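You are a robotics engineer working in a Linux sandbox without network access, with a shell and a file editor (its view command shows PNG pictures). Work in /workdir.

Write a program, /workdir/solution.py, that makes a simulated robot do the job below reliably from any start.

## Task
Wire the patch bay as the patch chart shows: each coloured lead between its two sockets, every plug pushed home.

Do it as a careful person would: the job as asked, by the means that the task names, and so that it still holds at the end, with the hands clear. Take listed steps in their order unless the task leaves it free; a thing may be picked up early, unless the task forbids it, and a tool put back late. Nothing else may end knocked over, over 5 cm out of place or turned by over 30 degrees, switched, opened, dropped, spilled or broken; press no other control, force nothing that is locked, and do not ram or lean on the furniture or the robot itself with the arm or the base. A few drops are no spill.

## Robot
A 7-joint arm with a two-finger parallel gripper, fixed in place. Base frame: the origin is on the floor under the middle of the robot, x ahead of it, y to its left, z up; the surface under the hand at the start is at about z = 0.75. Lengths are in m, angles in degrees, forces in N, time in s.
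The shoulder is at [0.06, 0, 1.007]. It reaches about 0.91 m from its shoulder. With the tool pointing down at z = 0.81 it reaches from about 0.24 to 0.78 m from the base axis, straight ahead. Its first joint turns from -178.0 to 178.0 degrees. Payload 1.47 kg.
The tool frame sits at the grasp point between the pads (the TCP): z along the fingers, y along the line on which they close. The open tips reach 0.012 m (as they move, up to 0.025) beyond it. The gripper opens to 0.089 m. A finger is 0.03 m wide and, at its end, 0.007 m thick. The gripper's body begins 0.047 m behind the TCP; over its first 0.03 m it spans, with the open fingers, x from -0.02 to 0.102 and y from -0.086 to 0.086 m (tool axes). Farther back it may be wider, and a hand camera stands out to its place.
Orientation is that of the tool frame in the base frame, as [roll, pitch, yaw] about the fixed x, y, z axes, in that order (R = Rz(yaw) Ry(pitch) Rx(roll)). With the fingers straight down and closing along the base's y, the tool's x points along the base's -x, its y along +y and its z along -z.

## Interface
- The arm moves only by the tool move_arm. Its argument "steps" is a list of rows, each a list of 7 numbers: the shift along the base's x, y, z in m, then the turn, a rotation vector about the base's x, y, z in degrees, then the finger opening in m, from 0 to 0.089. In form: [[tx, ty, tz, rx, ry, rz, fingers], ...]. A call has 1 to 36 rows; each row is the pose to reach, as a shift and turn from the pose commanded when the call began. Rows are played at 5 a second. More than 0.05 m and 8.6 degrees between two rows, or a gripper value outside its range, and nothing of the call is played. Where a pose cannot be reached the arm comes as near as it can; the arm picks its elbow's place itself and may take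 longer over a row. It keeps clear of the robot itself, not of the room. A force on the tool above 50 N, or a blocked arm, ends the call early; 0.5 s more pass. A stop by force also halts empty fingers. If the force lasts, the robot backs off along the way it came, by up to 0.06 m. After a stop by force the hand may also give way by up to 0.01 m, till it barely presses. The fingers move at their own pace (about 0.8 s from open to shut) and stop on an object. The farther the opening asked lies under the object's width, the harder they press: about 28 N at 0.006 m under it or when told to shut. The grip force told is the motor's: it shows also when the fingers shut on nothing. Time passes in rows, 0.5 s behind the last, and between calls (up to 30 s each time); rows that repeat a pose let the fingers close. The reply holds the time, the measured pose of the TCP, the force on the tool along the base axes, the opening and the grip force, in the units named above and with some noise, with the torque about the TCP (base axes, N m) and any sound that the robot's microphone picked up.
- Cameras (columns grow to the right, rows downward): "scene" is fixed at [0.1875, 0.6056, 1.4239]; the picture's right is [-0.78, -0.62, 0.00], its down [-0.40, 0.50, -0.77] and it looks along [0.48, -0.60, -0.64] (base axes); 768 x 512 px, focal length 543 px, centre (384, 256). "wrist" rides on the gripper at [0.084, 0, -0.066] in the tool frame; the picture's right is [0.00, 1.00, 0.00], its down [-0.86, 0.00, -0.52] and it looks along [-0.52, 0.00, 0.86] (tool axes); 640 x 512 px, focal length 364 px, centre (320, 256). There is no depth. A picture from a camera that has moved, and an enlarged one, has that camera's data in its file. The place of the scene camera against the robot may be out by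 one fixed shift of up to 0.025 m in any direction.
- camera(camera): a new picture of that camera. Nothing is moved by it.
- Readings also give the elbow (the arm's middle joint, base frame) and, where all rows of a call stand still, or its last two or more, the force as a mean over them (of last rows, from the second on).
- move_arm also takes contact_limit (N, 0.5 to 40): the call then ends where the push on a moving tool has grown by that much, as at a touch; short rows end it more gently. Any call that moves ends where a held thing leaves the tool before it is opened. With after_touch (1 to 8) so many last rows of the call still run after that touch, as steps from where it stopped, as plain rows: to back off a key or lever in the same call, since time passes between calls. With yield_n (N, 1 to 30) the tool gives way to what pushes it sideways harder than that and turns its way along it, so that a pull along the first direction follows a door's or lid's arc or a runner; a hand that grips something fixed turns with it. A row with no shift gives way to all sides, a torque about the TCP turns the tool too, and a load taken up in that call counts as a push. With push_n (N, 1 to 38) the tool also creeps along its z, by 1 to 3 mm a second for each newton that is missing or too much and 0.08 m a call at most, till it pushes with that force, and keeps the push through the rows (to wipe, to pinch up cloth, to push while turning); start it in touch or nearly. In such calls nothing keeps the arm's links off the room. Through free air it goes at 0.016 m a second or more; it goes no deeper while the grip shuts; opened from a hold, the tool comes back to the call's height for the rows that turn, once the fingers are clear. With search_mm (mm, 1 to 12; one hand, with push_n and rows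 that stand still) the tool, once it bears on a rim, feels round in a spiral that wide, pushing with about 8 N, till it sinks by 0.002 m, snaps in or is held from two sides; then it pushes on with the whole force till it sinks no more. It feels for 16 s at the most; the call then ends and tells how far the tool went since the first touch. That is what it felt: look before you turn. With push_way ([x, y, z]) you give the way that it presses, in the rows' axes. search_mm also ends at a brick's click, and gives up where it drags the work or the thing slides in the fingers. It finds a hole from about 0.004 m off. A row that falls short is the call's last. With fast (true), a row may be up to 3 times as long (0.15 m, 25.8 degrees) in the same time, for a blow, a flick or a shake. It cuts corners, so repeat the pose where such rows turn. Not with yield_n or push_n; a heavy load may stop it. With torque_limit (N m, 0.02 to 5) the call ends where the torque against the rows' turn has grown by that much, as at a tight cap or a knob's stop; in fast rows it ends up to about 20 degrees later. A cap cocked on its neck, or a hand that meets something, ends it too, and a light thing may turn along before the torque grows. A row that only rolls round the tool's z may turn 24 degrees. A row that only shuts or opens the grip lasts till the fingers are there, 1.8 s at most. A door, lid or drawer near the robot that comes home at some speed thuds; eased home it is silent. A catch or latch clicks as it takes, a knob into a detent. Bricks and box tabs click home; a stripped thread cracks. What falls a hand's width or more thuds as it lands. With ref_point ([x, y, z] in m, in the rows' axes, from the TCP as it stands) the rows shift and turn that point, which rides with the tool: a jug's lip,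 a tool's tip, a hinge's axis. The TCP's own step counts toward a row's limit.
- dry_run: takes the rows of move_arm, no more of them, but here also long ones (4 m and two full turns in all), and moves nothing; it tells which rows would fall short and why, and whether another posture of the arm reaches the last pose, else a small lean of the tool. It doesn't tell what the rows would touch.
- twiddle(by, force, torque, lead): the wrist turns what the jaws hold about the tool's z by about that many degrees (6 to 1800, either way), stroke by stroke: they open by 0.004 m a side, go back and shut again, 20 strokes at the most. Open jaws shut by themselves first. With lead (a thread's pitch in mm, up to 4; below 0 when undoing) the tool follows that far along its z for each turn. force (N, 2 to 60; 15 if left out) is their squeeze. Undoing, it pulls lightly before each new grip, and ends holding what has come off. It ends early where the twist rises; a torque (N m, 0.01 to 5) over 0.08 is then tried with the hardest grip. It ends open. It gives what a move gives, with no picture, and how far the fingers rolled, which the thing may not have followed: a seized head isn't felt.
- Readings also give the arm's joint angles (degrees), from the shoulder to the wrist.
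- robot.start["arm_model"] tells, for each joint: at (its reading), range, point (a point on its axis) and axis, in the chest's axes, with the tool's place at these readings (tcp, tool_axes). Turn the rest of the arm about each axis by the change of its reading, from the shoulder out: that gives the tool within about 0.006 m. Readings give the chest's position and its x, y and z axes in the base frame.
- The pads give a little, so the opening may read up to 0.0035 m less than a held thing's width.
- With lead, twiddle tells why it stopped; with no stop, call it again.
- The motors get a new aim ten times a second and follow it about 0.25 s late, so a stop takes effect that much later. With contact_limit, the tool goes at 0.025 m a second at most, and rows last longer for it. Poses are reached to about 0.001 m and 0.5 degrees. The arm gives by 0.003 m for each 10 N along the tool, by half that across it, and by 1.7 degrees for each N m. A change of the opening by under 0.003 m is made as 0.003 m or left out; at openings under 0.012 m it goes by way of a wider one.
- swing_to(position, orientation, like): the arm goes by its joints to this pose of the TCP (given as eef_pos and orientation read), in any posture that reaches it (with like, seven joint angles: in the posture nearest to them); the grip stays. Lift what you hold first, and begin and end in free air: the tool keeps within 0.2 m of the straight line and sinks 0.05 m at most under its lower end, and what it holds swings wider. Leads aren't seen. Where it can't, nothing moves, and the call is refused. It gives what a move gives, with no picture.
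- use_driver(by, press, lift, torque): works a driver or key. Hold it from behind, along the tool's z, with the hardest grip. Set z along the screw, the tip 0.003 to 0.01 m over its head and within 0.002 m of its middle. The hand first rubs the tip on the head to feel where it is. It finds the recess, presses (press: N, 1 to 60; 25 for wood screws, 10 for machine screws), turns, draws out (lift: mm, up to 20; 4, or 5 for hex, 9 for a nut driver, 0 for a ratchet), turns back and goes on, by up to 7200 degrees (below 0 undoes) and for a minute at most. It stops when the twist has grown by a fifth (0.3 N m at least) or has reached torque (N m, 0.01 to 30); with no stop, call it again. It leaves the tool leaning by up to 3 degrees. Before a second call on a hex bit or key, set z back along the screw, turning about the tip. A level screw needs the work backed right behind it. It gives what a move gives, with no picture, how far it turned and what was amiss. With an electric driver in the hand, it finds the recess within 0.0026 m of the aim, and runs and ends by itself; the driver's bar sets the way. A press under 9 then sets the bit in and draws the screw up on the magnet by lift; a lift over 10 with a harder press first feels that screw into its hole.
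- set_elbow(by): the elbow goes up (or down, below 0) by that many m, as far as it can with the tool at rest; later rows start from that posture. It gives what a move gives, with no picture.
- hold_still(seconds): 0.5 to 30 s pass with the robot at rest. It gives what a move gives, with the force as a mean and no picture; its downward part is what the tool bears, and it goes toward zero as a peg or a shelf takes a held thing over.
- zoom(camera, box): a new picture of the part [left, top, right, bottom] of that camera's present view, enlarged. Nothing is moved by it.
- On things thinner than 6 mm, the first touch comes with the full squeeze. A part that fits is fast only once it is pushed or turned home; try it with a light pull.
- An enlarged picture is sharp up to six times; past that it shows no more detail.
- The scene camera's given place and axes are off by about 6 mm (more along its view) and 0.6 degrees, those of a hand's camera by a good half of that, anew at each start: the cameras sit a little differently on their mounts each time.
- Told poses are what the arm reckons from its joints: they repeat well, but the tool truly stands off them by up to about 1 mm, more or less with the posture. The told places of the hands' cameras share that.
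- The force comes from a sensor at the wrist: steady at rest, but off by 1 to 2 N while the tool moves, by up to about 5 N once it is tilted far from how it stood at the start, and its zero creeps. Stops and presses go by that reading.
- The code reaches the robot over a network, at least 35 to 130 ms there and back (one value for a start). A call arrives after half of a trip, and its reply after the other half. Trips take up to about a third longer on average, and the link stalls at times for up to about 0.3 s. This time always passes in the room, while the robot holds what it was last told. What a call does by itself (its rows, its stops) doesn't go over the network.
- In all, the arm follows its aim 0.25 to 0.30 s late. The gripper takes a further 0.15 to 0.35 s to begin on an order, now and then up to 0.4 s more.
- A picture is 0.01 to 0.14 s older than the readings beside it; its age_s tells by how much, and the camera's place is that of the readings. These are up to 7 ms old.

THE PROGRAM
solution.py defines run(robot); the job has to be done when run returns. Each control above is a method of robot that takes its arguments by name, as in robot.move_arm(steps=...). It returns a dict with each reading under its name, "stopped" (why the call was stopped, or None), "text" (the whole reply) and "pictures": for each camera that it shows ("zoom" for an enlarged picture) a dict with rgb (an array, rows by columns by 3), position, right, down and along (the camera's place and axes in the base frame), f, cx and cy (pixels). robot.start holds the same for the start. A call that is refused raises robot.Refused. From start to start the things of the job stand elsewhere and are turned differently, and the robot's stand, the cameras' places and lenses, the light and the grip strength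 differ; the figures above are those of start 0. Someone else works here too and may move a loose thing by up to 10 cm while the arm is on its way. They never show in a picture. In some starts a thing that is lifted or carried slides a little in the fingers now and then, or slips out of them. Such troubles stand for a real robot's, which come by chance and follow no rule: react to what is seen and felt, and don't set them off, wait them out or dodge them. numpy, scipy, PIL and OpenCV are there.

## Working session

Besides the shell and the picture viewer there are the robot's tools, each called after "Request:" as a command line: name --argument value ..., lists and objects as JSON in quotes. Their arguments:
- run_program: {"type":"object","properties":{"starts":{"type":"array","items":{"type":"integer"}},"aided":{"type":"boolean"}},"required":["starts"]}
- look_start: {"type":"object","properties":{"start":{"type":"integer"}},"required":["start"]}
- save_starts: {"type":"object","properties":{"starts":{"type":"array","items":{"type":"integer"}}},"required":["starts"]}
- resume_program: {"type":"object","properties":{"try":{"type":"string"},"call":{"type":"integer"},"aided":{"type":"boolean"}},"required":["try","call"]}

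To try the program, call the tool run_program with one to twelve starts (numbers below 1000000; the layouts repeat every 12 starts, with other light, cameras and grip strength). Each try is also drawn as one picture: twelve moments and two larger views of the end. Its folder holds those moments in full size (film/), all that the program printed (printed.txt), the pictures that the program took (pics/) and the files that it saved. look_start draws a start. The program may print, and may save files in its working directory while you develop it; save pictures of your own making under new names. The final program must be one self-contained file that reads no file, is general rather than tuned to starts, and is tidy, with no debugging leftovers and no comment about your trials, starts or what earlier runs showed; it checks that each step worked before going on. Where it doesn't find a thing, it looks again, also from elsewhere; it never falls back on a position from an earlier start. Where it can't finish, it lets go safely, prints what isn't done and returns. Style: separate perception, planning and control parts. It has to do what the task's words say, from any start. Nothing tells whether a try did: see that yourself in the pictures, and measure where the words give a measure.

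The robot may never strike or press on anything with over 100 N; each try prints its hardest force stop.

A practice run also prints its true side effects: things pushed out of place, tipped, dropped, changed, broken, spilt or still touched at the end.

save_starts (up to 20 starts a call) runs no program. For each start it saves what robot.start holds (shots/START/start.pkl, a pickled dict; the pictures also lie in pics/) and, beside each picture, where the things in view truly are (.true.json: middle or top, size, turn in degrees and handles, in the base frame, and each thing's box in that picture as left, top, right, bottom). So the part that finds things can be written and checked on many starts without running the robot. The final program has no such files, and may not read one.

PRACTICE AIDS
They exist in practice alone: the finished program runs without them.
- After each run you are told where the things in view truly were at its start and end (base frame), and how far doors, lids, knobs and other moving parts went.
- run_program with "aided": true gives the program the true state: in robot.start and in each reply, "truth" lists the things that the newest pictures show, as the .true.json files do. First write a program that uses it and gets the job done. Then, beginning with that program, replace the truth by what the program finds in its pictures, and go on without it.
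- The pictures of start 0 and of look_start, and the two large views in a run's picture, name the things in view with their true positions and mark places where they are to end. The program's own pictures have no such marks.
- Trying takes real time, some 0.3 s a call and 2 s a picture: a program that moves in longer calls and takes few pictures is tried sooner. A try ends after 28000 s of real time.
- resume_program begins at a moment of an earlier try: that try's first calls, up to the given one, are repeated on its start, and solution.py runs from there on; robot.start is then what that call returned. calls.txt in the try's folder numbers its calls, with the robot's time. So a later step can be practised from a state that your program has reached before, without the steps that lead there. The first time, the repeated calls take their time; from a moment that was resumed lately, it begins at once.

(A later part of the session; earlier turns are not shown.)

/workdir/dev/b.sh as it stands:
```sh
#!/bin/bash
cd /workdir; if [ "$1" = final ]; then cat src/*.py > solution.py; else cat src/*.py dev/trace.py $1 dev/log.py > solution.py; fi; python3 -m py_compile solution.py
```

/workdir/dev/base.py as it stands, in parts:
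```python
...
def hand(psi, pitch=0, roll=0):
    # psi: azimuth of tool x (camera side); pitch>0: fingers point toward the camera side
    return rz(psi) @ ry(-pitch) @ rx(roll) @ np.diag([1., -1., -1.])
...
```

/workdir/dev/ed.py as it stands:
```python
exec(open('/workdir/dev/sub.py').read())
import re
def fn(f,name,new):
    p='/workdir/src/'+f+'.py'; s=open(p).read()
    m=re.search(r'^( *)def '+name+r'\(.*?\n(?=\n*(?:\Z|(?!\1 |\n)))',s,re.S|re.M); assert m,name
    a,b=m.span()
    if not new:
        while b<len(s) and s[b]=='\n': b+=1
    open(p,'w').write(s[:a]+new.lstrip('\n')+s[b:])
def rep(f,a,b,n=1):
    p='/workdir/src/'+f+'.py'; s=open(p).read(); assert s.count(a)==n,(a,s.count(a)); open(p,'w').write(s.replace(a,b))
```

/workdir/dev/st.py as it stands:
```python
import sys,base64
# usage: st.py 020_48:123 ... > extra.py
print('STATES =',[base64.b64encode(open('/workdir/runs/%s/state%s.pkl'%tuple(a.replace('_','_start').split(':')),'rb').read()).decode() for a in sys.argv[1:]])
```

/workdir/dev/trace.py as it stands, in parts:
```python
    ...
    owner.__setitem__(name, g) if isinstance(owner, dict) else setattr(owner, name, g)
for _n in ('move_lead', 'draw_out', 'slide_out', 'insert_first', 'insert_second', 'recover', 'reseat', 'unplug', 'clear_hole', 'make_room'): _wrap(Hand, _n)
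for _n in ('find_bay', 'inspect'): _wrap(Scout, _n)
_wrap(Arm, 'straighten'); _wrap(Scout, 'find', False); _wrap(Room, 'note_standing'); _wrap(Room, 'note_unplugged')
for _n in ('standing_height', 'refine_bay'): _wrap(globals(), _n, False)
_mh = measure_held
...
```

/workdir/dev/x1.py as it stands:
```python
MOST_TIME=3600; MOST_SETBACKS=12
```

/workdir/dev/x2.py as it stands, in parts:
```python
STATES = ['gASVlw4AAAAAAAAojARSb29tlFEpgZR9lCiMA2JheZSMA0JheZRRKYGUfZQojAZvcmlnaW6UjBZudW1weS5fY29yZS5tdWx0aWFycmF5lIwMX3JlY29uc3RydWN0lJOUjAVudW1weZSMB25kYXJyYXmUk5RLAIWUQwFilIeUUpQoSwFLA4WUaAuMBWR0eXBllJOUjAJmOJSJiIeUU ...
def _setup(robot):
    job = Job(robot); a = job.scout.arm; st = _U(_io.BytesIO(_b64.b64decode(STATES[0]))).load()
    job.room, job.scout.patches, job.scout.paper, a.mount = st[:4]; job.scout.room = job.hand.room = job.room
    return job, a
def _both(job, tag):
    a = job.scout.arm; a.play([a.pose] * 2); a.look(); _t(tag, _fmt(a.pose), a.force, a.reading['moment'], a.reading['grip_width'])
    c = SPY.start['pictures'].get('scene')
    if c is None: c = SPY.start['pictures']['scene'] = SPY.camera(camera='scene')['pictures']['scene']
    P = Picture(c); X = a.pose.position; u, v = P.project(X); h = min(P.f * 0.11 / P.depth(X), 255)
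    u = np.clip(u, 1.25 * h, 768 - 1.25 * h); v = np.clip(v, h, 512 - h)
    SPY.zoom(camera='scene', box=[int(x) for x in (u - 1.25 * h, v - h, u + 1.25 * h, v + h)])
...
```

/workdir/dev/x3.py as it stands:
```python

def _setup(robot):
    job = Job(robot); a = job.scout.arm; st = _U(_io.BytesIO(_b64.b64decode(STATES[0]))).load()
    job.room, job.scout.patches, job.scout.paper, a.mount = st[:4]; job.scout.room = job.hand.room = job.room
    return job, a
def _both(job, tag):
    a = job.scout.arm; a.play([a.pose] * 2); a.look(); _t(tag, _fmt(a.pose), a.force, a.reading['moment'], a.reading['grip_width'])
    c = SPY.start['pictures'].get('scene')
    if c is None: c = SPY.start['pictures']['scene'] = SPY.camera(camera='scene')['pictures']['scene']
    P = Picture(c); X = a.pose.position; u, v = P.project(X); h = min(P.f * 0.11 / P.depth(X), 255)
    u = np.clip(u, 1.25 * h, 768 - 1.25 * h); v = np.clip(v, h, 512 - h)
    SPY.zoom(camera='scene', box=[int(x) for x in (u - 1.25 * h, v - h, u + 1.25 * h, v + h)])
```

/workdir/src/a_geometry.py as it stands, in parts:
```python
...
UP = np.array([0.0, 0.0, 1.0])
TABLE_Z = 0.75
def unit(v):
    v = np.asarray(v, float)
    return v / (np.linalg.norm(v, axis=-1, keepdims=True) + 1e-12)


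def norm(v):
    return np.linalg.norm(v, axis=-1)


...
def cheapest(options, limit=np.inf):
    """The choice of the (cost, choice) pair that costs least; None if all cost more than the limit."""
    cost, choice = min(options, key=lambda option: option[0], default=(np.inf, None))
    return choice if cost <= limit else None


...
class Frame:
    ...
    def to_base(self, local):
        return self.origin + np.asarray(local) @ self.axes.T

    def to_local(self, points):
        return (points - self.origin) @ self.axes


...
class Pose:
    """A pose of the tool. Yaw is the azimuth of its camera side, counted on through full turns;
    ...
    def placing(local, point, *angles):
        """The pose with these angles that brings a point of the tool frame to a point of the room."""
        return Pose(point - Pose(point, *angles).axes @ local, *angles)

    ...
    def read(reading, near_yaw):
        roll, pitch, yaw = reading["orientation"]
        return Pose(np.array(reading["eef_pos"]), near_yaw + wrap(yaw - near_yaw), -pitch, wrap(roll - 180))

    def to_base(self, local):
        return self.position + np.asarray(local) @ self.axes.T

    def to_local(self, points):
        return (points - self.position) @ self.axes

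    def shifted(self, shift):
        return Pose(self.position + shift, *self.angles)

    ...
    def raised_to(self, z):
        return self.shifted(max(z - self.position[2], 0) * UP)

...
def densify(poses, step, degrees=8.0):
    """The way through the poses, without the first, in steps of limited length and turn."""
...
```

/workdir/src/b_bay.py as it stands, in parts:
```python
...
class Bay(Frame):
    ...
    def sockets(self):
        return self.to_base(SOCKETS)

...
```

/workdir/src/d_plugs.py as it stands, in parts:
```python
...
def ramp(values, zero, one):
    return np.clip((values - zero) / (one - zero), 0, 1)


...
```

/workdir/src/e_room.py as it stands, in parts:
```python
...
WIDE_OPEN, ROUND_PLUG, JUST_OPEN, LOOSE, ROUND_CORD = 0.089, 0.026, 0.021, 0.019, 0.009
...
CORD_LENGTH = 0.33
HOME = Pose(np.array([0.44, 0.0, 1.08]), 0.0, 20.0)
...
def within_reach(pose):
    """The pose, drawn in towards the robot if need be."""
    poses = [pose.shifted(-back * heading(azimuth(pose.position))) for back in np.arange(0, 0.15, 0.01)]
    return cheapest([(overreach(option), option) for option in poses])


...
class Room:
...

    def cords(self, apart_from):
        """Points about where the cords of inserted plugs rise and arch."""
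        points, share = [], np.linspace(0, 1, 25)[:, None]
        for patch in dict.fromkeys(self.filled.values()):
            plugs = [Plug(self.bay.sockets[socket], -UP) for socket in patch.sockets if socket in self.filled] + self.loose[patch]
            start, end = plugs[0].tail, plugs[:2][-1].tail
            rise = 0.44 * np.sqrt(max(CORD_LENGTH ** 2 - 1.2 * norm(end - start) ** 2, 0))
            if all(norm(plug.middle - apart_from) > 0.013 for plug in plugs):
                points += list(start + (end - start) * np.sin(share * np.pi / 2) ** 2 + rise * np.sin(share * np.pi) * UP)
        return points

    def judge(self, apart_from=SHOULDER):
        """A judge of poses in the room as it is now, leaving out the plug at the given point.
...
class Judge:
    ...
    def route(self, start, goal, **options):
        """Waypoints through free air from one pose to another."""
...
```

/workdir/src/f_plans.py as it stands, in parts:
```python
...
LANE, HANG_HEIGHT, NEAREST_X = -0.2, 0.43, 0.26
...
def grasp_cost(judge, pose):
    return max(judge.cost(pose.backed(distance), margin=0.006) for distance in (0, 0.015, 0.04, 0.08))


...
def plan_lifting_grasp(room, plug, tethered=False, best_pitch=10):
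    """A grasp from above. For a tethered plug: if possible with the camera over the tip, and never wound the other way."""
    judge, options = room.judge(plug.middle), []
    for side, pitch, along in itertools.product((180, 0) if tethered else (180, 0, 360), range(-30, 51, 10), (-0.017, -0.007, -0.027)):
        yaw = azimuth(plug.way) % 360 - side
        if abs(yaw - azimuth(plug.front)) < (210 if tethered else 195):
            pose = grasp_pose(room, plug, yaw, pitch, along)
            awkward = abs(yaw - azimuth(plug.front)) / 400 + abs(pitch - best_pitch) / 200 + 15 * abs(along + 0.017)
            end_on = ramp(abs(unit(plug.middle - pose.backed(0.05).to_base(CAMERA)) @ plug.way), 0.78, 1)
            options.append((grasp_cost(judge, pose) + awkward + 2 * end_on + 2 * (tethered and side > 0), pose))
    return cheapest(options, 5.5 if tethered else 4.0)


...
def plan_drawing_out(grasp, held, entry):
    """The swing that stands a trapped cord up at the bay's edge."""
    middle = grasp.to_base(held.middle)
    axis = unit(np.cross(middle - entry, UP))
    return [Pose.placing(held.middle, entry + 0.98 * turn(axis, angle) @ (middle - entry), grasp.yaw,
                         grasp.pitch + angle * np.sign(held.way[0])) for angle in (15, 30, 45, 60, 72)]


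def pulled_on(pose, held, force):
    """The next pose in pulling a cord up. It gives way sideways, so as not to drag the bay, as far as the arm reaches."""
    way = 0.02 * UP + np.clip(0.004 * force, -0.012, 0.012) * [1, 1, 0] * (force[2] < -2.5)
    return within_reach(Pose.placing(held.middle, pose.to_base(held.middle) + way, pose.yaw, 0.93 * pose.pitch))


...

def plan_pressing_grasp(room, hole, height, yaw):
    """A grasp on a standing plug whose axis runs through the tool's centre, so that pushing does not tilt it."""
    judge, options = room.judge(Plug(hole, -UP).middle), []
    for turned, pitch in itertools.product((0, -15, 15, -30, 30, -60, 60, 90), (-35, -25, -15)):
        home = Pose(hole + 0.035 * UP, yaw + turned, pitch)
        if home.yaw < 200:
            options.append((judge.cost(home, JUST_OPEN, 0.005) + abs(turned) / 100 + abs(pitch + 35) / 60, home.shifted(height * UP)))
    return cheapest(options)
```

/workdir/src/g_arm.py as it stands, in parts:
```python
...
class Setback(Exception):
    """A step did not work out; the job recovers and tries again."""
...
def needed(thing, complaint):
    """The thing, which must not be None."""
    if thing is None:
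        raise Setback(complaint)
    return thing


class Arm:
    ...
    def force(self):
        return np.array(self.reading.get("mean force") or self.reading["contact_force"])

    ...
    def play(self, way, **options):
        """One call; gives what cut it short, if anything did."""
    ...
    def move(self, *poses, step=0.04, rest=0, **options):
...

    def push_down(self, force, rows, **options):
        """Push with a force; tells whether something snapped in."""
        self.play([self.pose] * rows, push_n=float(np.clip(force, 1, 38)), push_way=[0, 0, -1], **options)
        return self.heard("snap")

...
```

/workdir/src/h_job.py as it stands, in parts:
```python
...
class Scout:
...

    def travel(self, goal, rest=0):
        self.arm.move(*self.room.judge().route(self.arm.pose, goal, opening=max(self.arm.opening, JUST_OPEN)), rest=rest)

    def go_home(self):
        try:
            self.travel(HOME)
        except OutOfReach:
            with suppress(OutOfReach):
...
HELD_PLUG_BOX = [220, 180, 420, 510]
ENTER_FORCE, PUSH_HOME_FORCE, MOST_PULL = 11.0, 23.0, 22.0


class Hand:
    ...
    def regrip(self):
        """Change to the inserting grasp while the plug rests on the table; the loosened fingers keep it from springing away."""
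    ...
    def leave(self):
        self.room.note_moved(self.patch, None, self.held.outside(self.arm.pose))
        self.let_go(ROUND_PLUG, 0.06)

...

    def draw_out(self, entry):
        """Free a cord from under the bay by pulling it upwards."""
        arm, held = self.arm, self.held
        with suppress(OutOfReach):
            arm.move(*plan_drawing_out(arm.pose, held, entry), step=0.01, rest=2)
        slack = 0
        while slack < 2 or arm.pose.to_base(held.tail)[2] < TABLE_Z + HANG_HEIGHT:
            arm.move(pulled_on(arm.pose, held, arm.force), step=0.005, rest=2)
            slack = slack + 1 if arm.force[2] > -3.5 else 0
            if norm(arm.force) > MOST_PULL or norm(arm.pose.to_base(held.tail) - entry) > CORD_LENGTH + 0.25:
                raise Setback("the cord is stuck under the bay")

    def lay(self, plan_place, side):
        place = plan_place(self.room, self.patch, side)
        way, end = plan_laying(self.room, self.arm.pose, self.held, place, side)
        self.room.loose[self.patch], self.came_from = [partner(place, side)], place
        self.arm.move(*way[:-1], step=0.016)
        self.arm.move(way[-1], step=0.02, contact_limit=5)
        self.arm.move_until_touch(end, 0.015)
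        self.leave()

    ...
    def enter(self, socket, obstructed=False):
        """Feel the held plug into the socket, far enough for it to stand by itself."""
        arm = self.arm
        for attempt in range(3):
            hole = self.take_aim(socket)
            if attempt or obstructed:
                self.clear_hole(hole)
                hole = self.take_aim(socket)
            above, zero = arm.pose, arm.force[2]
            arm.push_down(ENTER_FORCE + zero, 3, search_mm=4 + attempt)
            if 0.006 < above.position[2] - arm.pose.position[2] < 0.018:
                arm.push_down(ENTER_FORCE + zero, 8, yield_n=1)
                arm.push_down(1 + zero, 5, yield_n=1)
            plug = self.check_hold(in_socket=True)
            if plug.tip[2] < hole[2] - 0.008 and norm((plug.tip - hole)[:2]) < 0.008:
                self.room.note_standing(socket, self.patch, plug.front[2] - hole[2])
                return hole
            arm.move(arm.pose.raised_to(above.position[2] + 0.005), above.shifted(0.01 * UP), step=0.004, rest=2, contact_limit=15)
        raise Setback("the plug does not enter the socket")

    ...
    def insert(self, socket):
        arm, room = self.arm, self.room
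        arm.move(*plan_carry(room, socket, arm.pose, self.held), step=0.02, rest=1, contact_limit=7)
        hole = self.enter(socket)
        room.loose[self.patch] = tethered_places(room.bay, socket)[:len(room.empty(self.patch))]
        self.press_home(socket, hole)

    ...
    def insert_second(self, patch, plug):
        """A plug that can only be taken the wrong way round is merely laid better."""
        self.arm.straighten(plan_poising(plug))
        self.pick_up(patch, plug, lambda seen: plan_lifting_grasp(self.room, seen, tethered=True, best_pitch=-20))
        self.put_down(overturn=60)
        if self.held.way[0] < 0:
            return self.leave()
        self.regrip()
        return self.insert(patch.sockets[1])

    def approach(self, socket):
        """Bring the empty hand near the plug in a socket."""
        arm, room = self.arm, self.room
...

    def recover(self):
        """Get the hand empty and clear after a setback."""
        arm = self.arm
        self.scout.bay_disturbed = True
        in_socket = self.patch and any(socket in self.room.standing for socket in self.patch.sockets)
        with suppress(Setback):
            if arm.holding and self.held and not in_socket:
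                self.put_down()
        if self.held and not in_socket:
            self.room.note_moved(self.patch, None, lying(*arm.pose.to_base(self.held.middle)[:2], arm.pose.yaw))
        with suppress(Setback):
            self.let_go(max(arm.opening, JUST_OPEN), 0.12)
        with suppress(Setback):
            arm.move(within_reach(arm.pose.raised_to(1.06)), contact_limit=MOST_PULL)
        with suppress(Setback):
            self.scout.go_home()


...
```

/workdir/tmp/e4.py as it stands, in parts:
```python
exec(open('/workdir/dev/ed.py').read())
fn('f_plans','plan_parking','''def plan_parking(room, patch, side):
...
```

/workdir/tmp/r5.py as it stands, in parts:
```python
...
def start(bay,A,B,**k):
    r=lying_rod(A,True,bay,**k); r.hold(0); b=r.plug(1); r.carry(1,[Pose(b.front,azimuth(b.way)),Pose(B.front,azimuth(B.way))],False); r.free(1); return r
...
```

Request:
resume_program --try "036_start97" --call 364

```text
start 97: the program ran to its end; ended at 937 s after 3 calls; force stops 0; side effects: pb purple lead b is still touched; pb white lead is still touched; pb blue lead is still touched; picture: runs/040_start97/film.png
truly, at the start (base frame, m): green patch lead middle [0.55, 0.426, 0.753]; green plug middle [0.435, 0.385, 0.757], turned -60.0 degrees; green plug middle [0.458, 0.346, 0.757], turned -60.0 degrees; white patch lead middle [0.765, 0.256, 0.753]; white plug middle [0.653, 0.304, 0.757], turned -102.0 degrees; white plug middle [0.643, 0.259, 0.757], turned -102.0 degrees; red patch lead middle [0.518, 0.136, 0.753]; red plug middle [0.411, 0.134, 0.757], turned -97.0 degrees; red plug middle [0.405, 0.089, 0.757], turned -97.0 degrees; blue patch lead middle [0.697, -0.282, 0.753]; blue plug middle [0.58,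 -0.246, 0.757], turned -97.0 degrees; blue plug middle [0.575, -0.291, 0.757], turned -97.0 degrees; yellow patch lead middle [0.569, -0.403, 0.753]; yellow plug middle [0.471, -0.333, 0.757], turned -118.0 degrees; yellow plug middle [0.449, -0.374, 0.757], turned -118.0 degrees; purple patch lead middle [0.724, -0.445, 0.753]
truly, at the end (base frame, m): green patch lead middle [0.55, 0.426, 0.753]; green plug middle [0.435, 0.385, 0.757], turned -60.0 degrees; green plug middle [0.458, 0.346, 0.757], turned -60.0 degrees; white patch lead middle [0.574, -0.137, 0.876]; white plug middle [0.605, -0.094, 0.813], turned 178.0 degrees; white plug middle [0.538, -0.061, 0.813], turned -104.0 degrees; red patch lead middle [0.443, 0.265, 0.753]; red plug middle [0.343, 0.335, 0.757], turned -129.0 degrees; red plug middle [0.328, 0.228, 0.757], turned -116.0 degrees; blue patch lead middle [0.57, -0.17, 0.848]; blue plug middle [0.607, -0.13, 0.813], turned -176.0 degrees; blue plug middle [0.539, -0.097, 0.813], turned -105.0 degrees; yellow patch lead middle [0.569, -0.402, 0.753]; yellow plug middle [0.471, -0.333, 0.757], turned -118.0 degrees; yellow plug middle [0.449, -0.374, 0.757], turned -118.0 degrees; purple patch lead middle [0.583, -0.122, 0.933]
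```

```bash
cd /workdir && cat runs/040_start97/trace.txt | cut -c1-150
```

```text
#-1 22 [-0.0006  0.0005 -0.0098] [107.  -28.1   0. ] [-1.45 -1.02 10.68] [-0.06, 0.0, 0.02]
#-1 22 [-0.0001  0.0003 -0.0112] [107.1 -28.6   0.4] [-0.99 -2.63 11.43] [-0.17, 0.06, -0.04]
#-1 [-0.0003  0.0005 -0.0112] [107.3 -28.    0.1] [ 1.58 -1.68  3.58] [-0.03, -0.06, 0.02]
```

```bash
cd /workdir && cat > tmp/e5.py <<'E'
exec(open('/workdir/dev/ed.py').read())
rep('e_room','''    def cords(self, apart_from):''','''    def among_cords(self, pose):
        return any(norm(pose.position - self.bay.sockets[socket]) < 0.24 for socket in self.filled)

    def cords(self, apart_from):''')
rep('f_plans','''    """A grasp from above. For a tethered plug: if possible with the camera over the tip, and never wound the other way."""
''','''    """A grasp from above.

    A tethered plug is never wound the other way. The camera is over its tip if possible, else well above its cord."""
''')
rep('f_plans','''            options.append((grasp_cost(judge, pose) + awkward + 2 * end_on + 2 * (tethered and side > 0), pose))
    return cheapest(options, 5.5 if tethered else 4.0)''','''            over_cord = (tethered and side > 0) * (2 + 1.5 * ramp(pitch, 30, -10))
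            options.append((grasp_cost(judge, pose) + awkward + 2 * end_on + over_cord, pose))
    return cheapest(options, 5.5 if tethered else 4.0)''')
fn('f_plans','pulled_on','''def pulled_on(pose, force):
    """The next pose in pulling a cord up. It gives way sideways, so as not to drag the bay, as far as the arm reaches."""
    way = 0.02 * UP + np.clip(0.004 * force, -0.012, 0.012) * [1, 1, 0] * (force[2] < -2.5)
    return within_reach(Pose(pose.position + way, pose.yaw, 0.93 * pose.pitch))


def plan_withdrawal(now):
    """The way up and to the middle, without turning the hand."""
    return [within_reach(pose) for pose in (now.raised_to(HOME.position[2]), Pose(HOME.position, *now.angles))]


def plan_slackening(room, now, yaw, pitch):
    """The way that slackens a cord between the bay and the hand, and then turns the hand."""
    anchor = cheapest([(norm(socket - now.position), socket) for socket in room.bay.sockets])
    slack = now.shifted(0.05 * unit(anchor - now.position)).raised_to(min(now.position[2], anchor[2] + 0.1))
    return [slack, Pose(slack.position, yaw, pitch)]
''')
rep('f_plans','''def plan_pressing_grasp(''','''def plan_rocking(now, hole):
    """Small steps that tip the hand a little to and fro about the hole."""
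    tilts = [(0, 0, 0), (0, -5, 0), (0, -3, -3), (0, -3, 3), (0, 0, 0)]
    return densify([Pose.placing(now.to_local(hole), hole, *(now.angles + tilt)) for tilt in tilts], 0.01, 1.0)


def plan_pressing_grasp(''')
rep('g_arm','''    def push_down(self, force, rows, **options):
        """Push with a force; tells whether something snapped in."""
        self.play([self.pose] * rows,''','''    def push_down(self, force, rows, by_way_of=(), **options):
        """Push with a force; tells whether something snapped in."""
        self.play([*by_way_of] + [self.pose] * rows,''')
rep('h_job','''    def travel(self, goal, rest=0):
        self.arm.move(*self.room.judge().route(self.arm.pose, goal, opening=max(self.arm.opening, JUST_OPEN)), rest=rest)
''','''    def travel(self, goal, rest=0):
        """Go through free air; where a cord could catch on the hand, slowly and feeling for it."""
        arm, room = self.arm, self.room
        way = densify([arm.pose, *room.judge().route(arm.pose, goal, opening=max(arm.opening, JUST_OPEN))], 0.04)
        for wary, poses in itertools.groupby(way + [goal] * rest, room.among_cords):
            arm.move(*poses, **({"contact_limit": 8} if wary else {}))
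''')
rep('h_job','''    def draw_out(self, entry):
        """Free a cord from under the bay by pulling it upwards."""
        arm, held = self.arm, self.held
        with suppress(OutOfReach):
            arm.move(*plan_drawing_out(arm.pose, held, entry), step=0.01, rest=2)
        slack = 0
        while slack < 2 or arm.pose.to_base(held.tail)[2] < TABLE_Z + HANG_HEIGHT:
            arm.move(pulled_on(arm.pose, held, arm.force), step=0.005, rest=2)
            slack = slack + 1 if arm.force[2] > -3.5 else 0
            if norm(arm.force) > MOST_PULL or norm(arm.pose.to_base(held.tail) - entry) > CORD_LENGTH + 0.25:
                raise Setback("the cord is stuck under the bay")
''','''    def pull_up(self):
        """Pull a cord upwards until it hangs slack."""
        arm, slack = self.arm, 0
        while slack < 2 or arm.pose.position[2] < TABLE_Z + HANG_HEIGHT + 0.02:
            arm.move(pulled_on(arm.pose, arm.force), step=0.005, rest=2)
            slack = slack + 1 if arm.force[2] > -3.5 else 0
            if norm(arm.force) > MOST_PULL or arm.pose.position[2] > TABLE_Z + CORD_LENGTH + 0.27:
                raise Setback("the cord is stuck")

    def draw_out(self, entry):
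        """Free the held plug's cord from under the bay."""
        with suppress(OutOfReach):
            self.arm.move(*plan_drawing_out(self.arm.pose, self.held, entry), step=0.01, rest=2)
        self.pull_up()
''')
rep('h_job','''        self.arm.move(*way[:-1], step=0.016)
        self.arm.move(way[-1], step=0.02, contact_limit=5)
''','''        self.arm.move(*way, step=0.016, contact_limit=6)
''')
rep('h_job','''arm.push_down(ENTER_FORCE + zero, 8, yield_n=1)''','''arm.push_down(ENTER_FORCE + zero, 5, plan_rocking(arm.pose, hole), yield_n=1)''')
rep('h_job','''        if self.held.way[0] < 0:
            return self.leave()
        self.regrip()
        return self.insert(patch.sockets[1])
''','''        if self.held.way[0] < 0:
            self.leave()
            self.withdraw()
        else:
            self.regrip()
            self.insert(patch.sockets[1])
''')
rep('h_job','''    def recover(self):''','''    def withdraw(self):
        """Take the empty hand clear. If a cord has caught on it, try again with the hand turned in one way after another."""
        arm, yaw = self.arm, self.arm.pose.yaw
        for turned, pitch in UNHOOKING_TURNS:
            with suppress(Setback):
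                with suppress(OutOfReach):
                    arm.move(*plan_withdrawal(arm.pose), step=0.02, contact_limit=6)
                return
            way = plan_slackening(needed(self.room.bay, "the hand is blocked"), arm.pose, yaw + turned, pitch)
            with suppress(Setback):
                arm.move(*way, step=0.01, contact_limit=6)
        self.pull_up()

    def recover(self):''')
rep('f_plans','def plan_slackening(room, now','def plan_slackening(bay, now')
rep('f_plans','for socket in room.bay.sockets])','for socket in bay.sockets])')
rep('h_job','''            arm.move(within_reach(arm.pose.raised_to(1.06)), contact_limit=MOST_PULL)
''','''            self.withdraw()
''')
rep('h_job','''ENTER_FORCE, PUSH_HOME_FORCE, MOST_PULL = 11.0, 23.0, 22.0
''','''ENTER_FORCE, PUSH_HOME_FORCE, MOST_PULL = 11.0, 23.0, 22.0
UNHOOKING_TURNS = [(0, 30), (0, -75), (-70, 20), (70, 20), (0, 65), (-70, -60), (70, -60), (0, 0)]
''')
E
python3 tmp/e5.py; sed -i "s/'make_room')/'make_room', 'pull_up')/; s/('standing_height', 'refine_bay')/('standing_height', 'refine_bay', 'plan_slackening', 'plan_rocking')/" dev/trace.py; N=$(grep STATE runs/036_start105/trace.txt | awk '$3<225{n=$3} END{print n}'); (python3 dev/st.py 036_103:610 036_105:$N; cat dev/x3.py; cat <<'E'
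def run(robot):
    if robot.start['eef_pos'][1] < 0: STATES.reverse()
    job, a = _setup(robot); a.opening = JUST_OPEN
    job.hand.recover(); _both(job, 'end')
E
) > dev/x2.py; dev/b.sh dev/x2.py
```

```text
(no output)
```

Request:
resume_program --try "036_start103" --call 640

```text
start 103: the program ran to its end; ended at 1654 s after 9 calls; force stops 0; side effects: none; picture: runs/041_start103/film.png
truly, at the start (base frame, m): green patch lead middle [0.524, 0.421, 0.753]; green plug middle [0.408, 0.4, 0.757], turned -77.0 degrees; green plug middle [0.418, 0.356, 0.757], turned -77.0 degrees; white patch lead middle [0.69, 0.379, 0.753]; white plug middle [0.57, 0.404, 0.757], turned -91.0 degrees; white plug middle [0.569, 0.358, 0.757], turned -91.0 degrees; red patch lead middle [0.592, 0.278, 0.753]; red plug middle [0.47, 0.29, 0.757], turned -85.0 degrees; red plug middle [0.474, 0.244, 0.757], turned -85.0 degrees; blue patch lead middle [0.749, -0.177, 0.753]; blue plug middle [0.649, -0.155, 0.757], turned -94.0 degrees; blue plug middle [0.646, -0.201, 0.757], turned -94.0 degrees; yellow patch lead middle [0.601, -0.242, 0.753]; yellow plug middle [0.479, -0.242, 0.757], turned -78.0 degrees; yellow plug middle [0.488, -0.287, 0.757], turned -78.0 degrees; purple patch lead middle [0.703, -0.385, 0.753]
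truly, at the end (base frame, m): green patch lead middle [0.541, 0.069, 0.918]; green plug middle [0.585, 0.065, 0.813], turned -172.0 degrees; green plug middle [0.521, 0.139, 0.813], turned -141.0 degrees; white patch lead middle [0.541, -0.036, 0.908]; white plug middle [0.582, -0.007, 0.813], turned -179.0 degrees; white plug middle [0.518, 0.031, 0.813], turned -165.0 degrees; red patch lead middle [0.487, 0.147, 0.831]; red plug middle [0.588, 0.173, 0.813], turned 164.0 degrees; red plug middle [0.37, 0.242, 0.758], turned -128.0 degrees; blue patch lead middle [0.56, -0.079, 0.869]; blue plug middle [0.581, -0.043, 0.813], turned 179.0 degrees; blue plug middle [0.516, -0.005, 0.813], turned -107.0 degrees; yellow patch lead middle [0.546, 0.17, 0.89]; yellow plug middle [0.587, 0.137, 0.813], turned 103.0 degrees; yellow plug middle [0.52, 0.104, 0.813], turned 41.0 degrees; purple patch lead middle [0.538, -0.028, 0.926]
```

Request:
resume_program --try "036_start105" --call 223

```text
start 105: the program ran to its end; ended at 602 s after 10 calls; force stops 0; side effects: none; picture: runs/042_start105/film.png
truly, at the start (base frame, m): green patch lead middle [0.7, 0.326, 0.753]; green plug middle [0.58, 0.303, 0.757], turned -68.0 degrees; green plug middle [0.598, 0.26, 0.757], turned -68.0 degrees; white patch lead middle [0.648, 0.157, 0.753]; white plug middle [0.536, 0.207, 0.757], turned -103.0 degrees; white plug middle [0.526, 0.162, 0.757], turned -103.0 degrees; red patch lead middle [0.541, -0.031, 0.753]; red plug middle [0.452, 0.052, 0.757], turned -122.0 degrees; red plug middle [0.427, 0.014, 0.757], turned -122.0 degrees; blue patch lead middle [0.523, -0.304, 0.754]; blue plug middle [0.452, -0.245, 0.757], turned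 -67.0 degrees; blue plug middle [0.47, -0.287, 0.757], turned -67.0 degrees; yellow patch lead middle [0.553, -0.436, 0.753]; yellow plug middle [0.441, -0.387, 0.757], turned -103.0 degrees; yellow plug middle [0.431, -0.432, 0.757], turned -103.0 degrees; purple patch lead middle [0.604, -0.516, 0.753]
truly, at the end (base frame, m): green patch lead middle [0.7, 0.326, 0.753]; green plug middle [0.58, 0.303, 0.757], turned -68.0 degrees; green plug middle [0.598, 0.26, 0.757], turned -68.0 degrees; white patch lead middle [0.648, 0.157, 0.753]; white plug middle [0.536, 0.207, 0.757], turned -103.0 degrees; white plug middle [0.526, 0.162, 0.757], turned -103.0 degrees; red patch lead middle [0.424, 0.083, 0.762]; red plug middle [0.343, 0.212, 0.757], turned -132.0 degrees; red plug middle [0.393, 0.106, 0.757], turned 164.0 degrees; blue patch lead middle [0.514, -0.277, 0.834]; blue plug middle [0.64, -0.257, 0.813], turned -176.0 degrees; blue plug middle [0.402, -0.356, 0.757], turned 109.0 degrees; yellow patch lead middle [0.48, 0.344, 0.754]; yellow plug middle [0.344, 0.342, 0.757], turned -78.0 degrees; yellow plug middle [0.4, 0.252, 0.757], turned -64.0 degrees; purple patch lead middle [0.604, -0.516, 0.753]
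```

```bash
cd /workdir; cat runs/041_start103/trace.txt runs/042_start105/trace.txt | cut -c1-150
```

```text
#-1 recover
#-1    plan_slackening -> [H([0.578 0.212 0.905] 88 -35) H([0.578 0.212 0.905] 88 30)]
#0 end H([0.44 0.   1.08] 0 20) [-1.13  1.27  0.5 ] [-0.22, -0.11, -0.03] 0.0216
#-1 recover
#-1    plan_slackening -> [H([ 0.458 -0.266  0.985] -71 -10) H([ 0.458 -0.266  0.985] -72 30)]
#0 end H([0.44 0.   1.08] 0 20) [-0.29 -0.24 -0.83] [0.05, -0.08, 0.0] 0.0203
```

```bash
cd /workdir && echo "MOST_TIME=4200; MOST_SETBACKS=12" > dev/x1.py; dev/b.sh dev/x1.py; rm -rf old/src8; cp -r src old/src8
```

```text
(no output)
```

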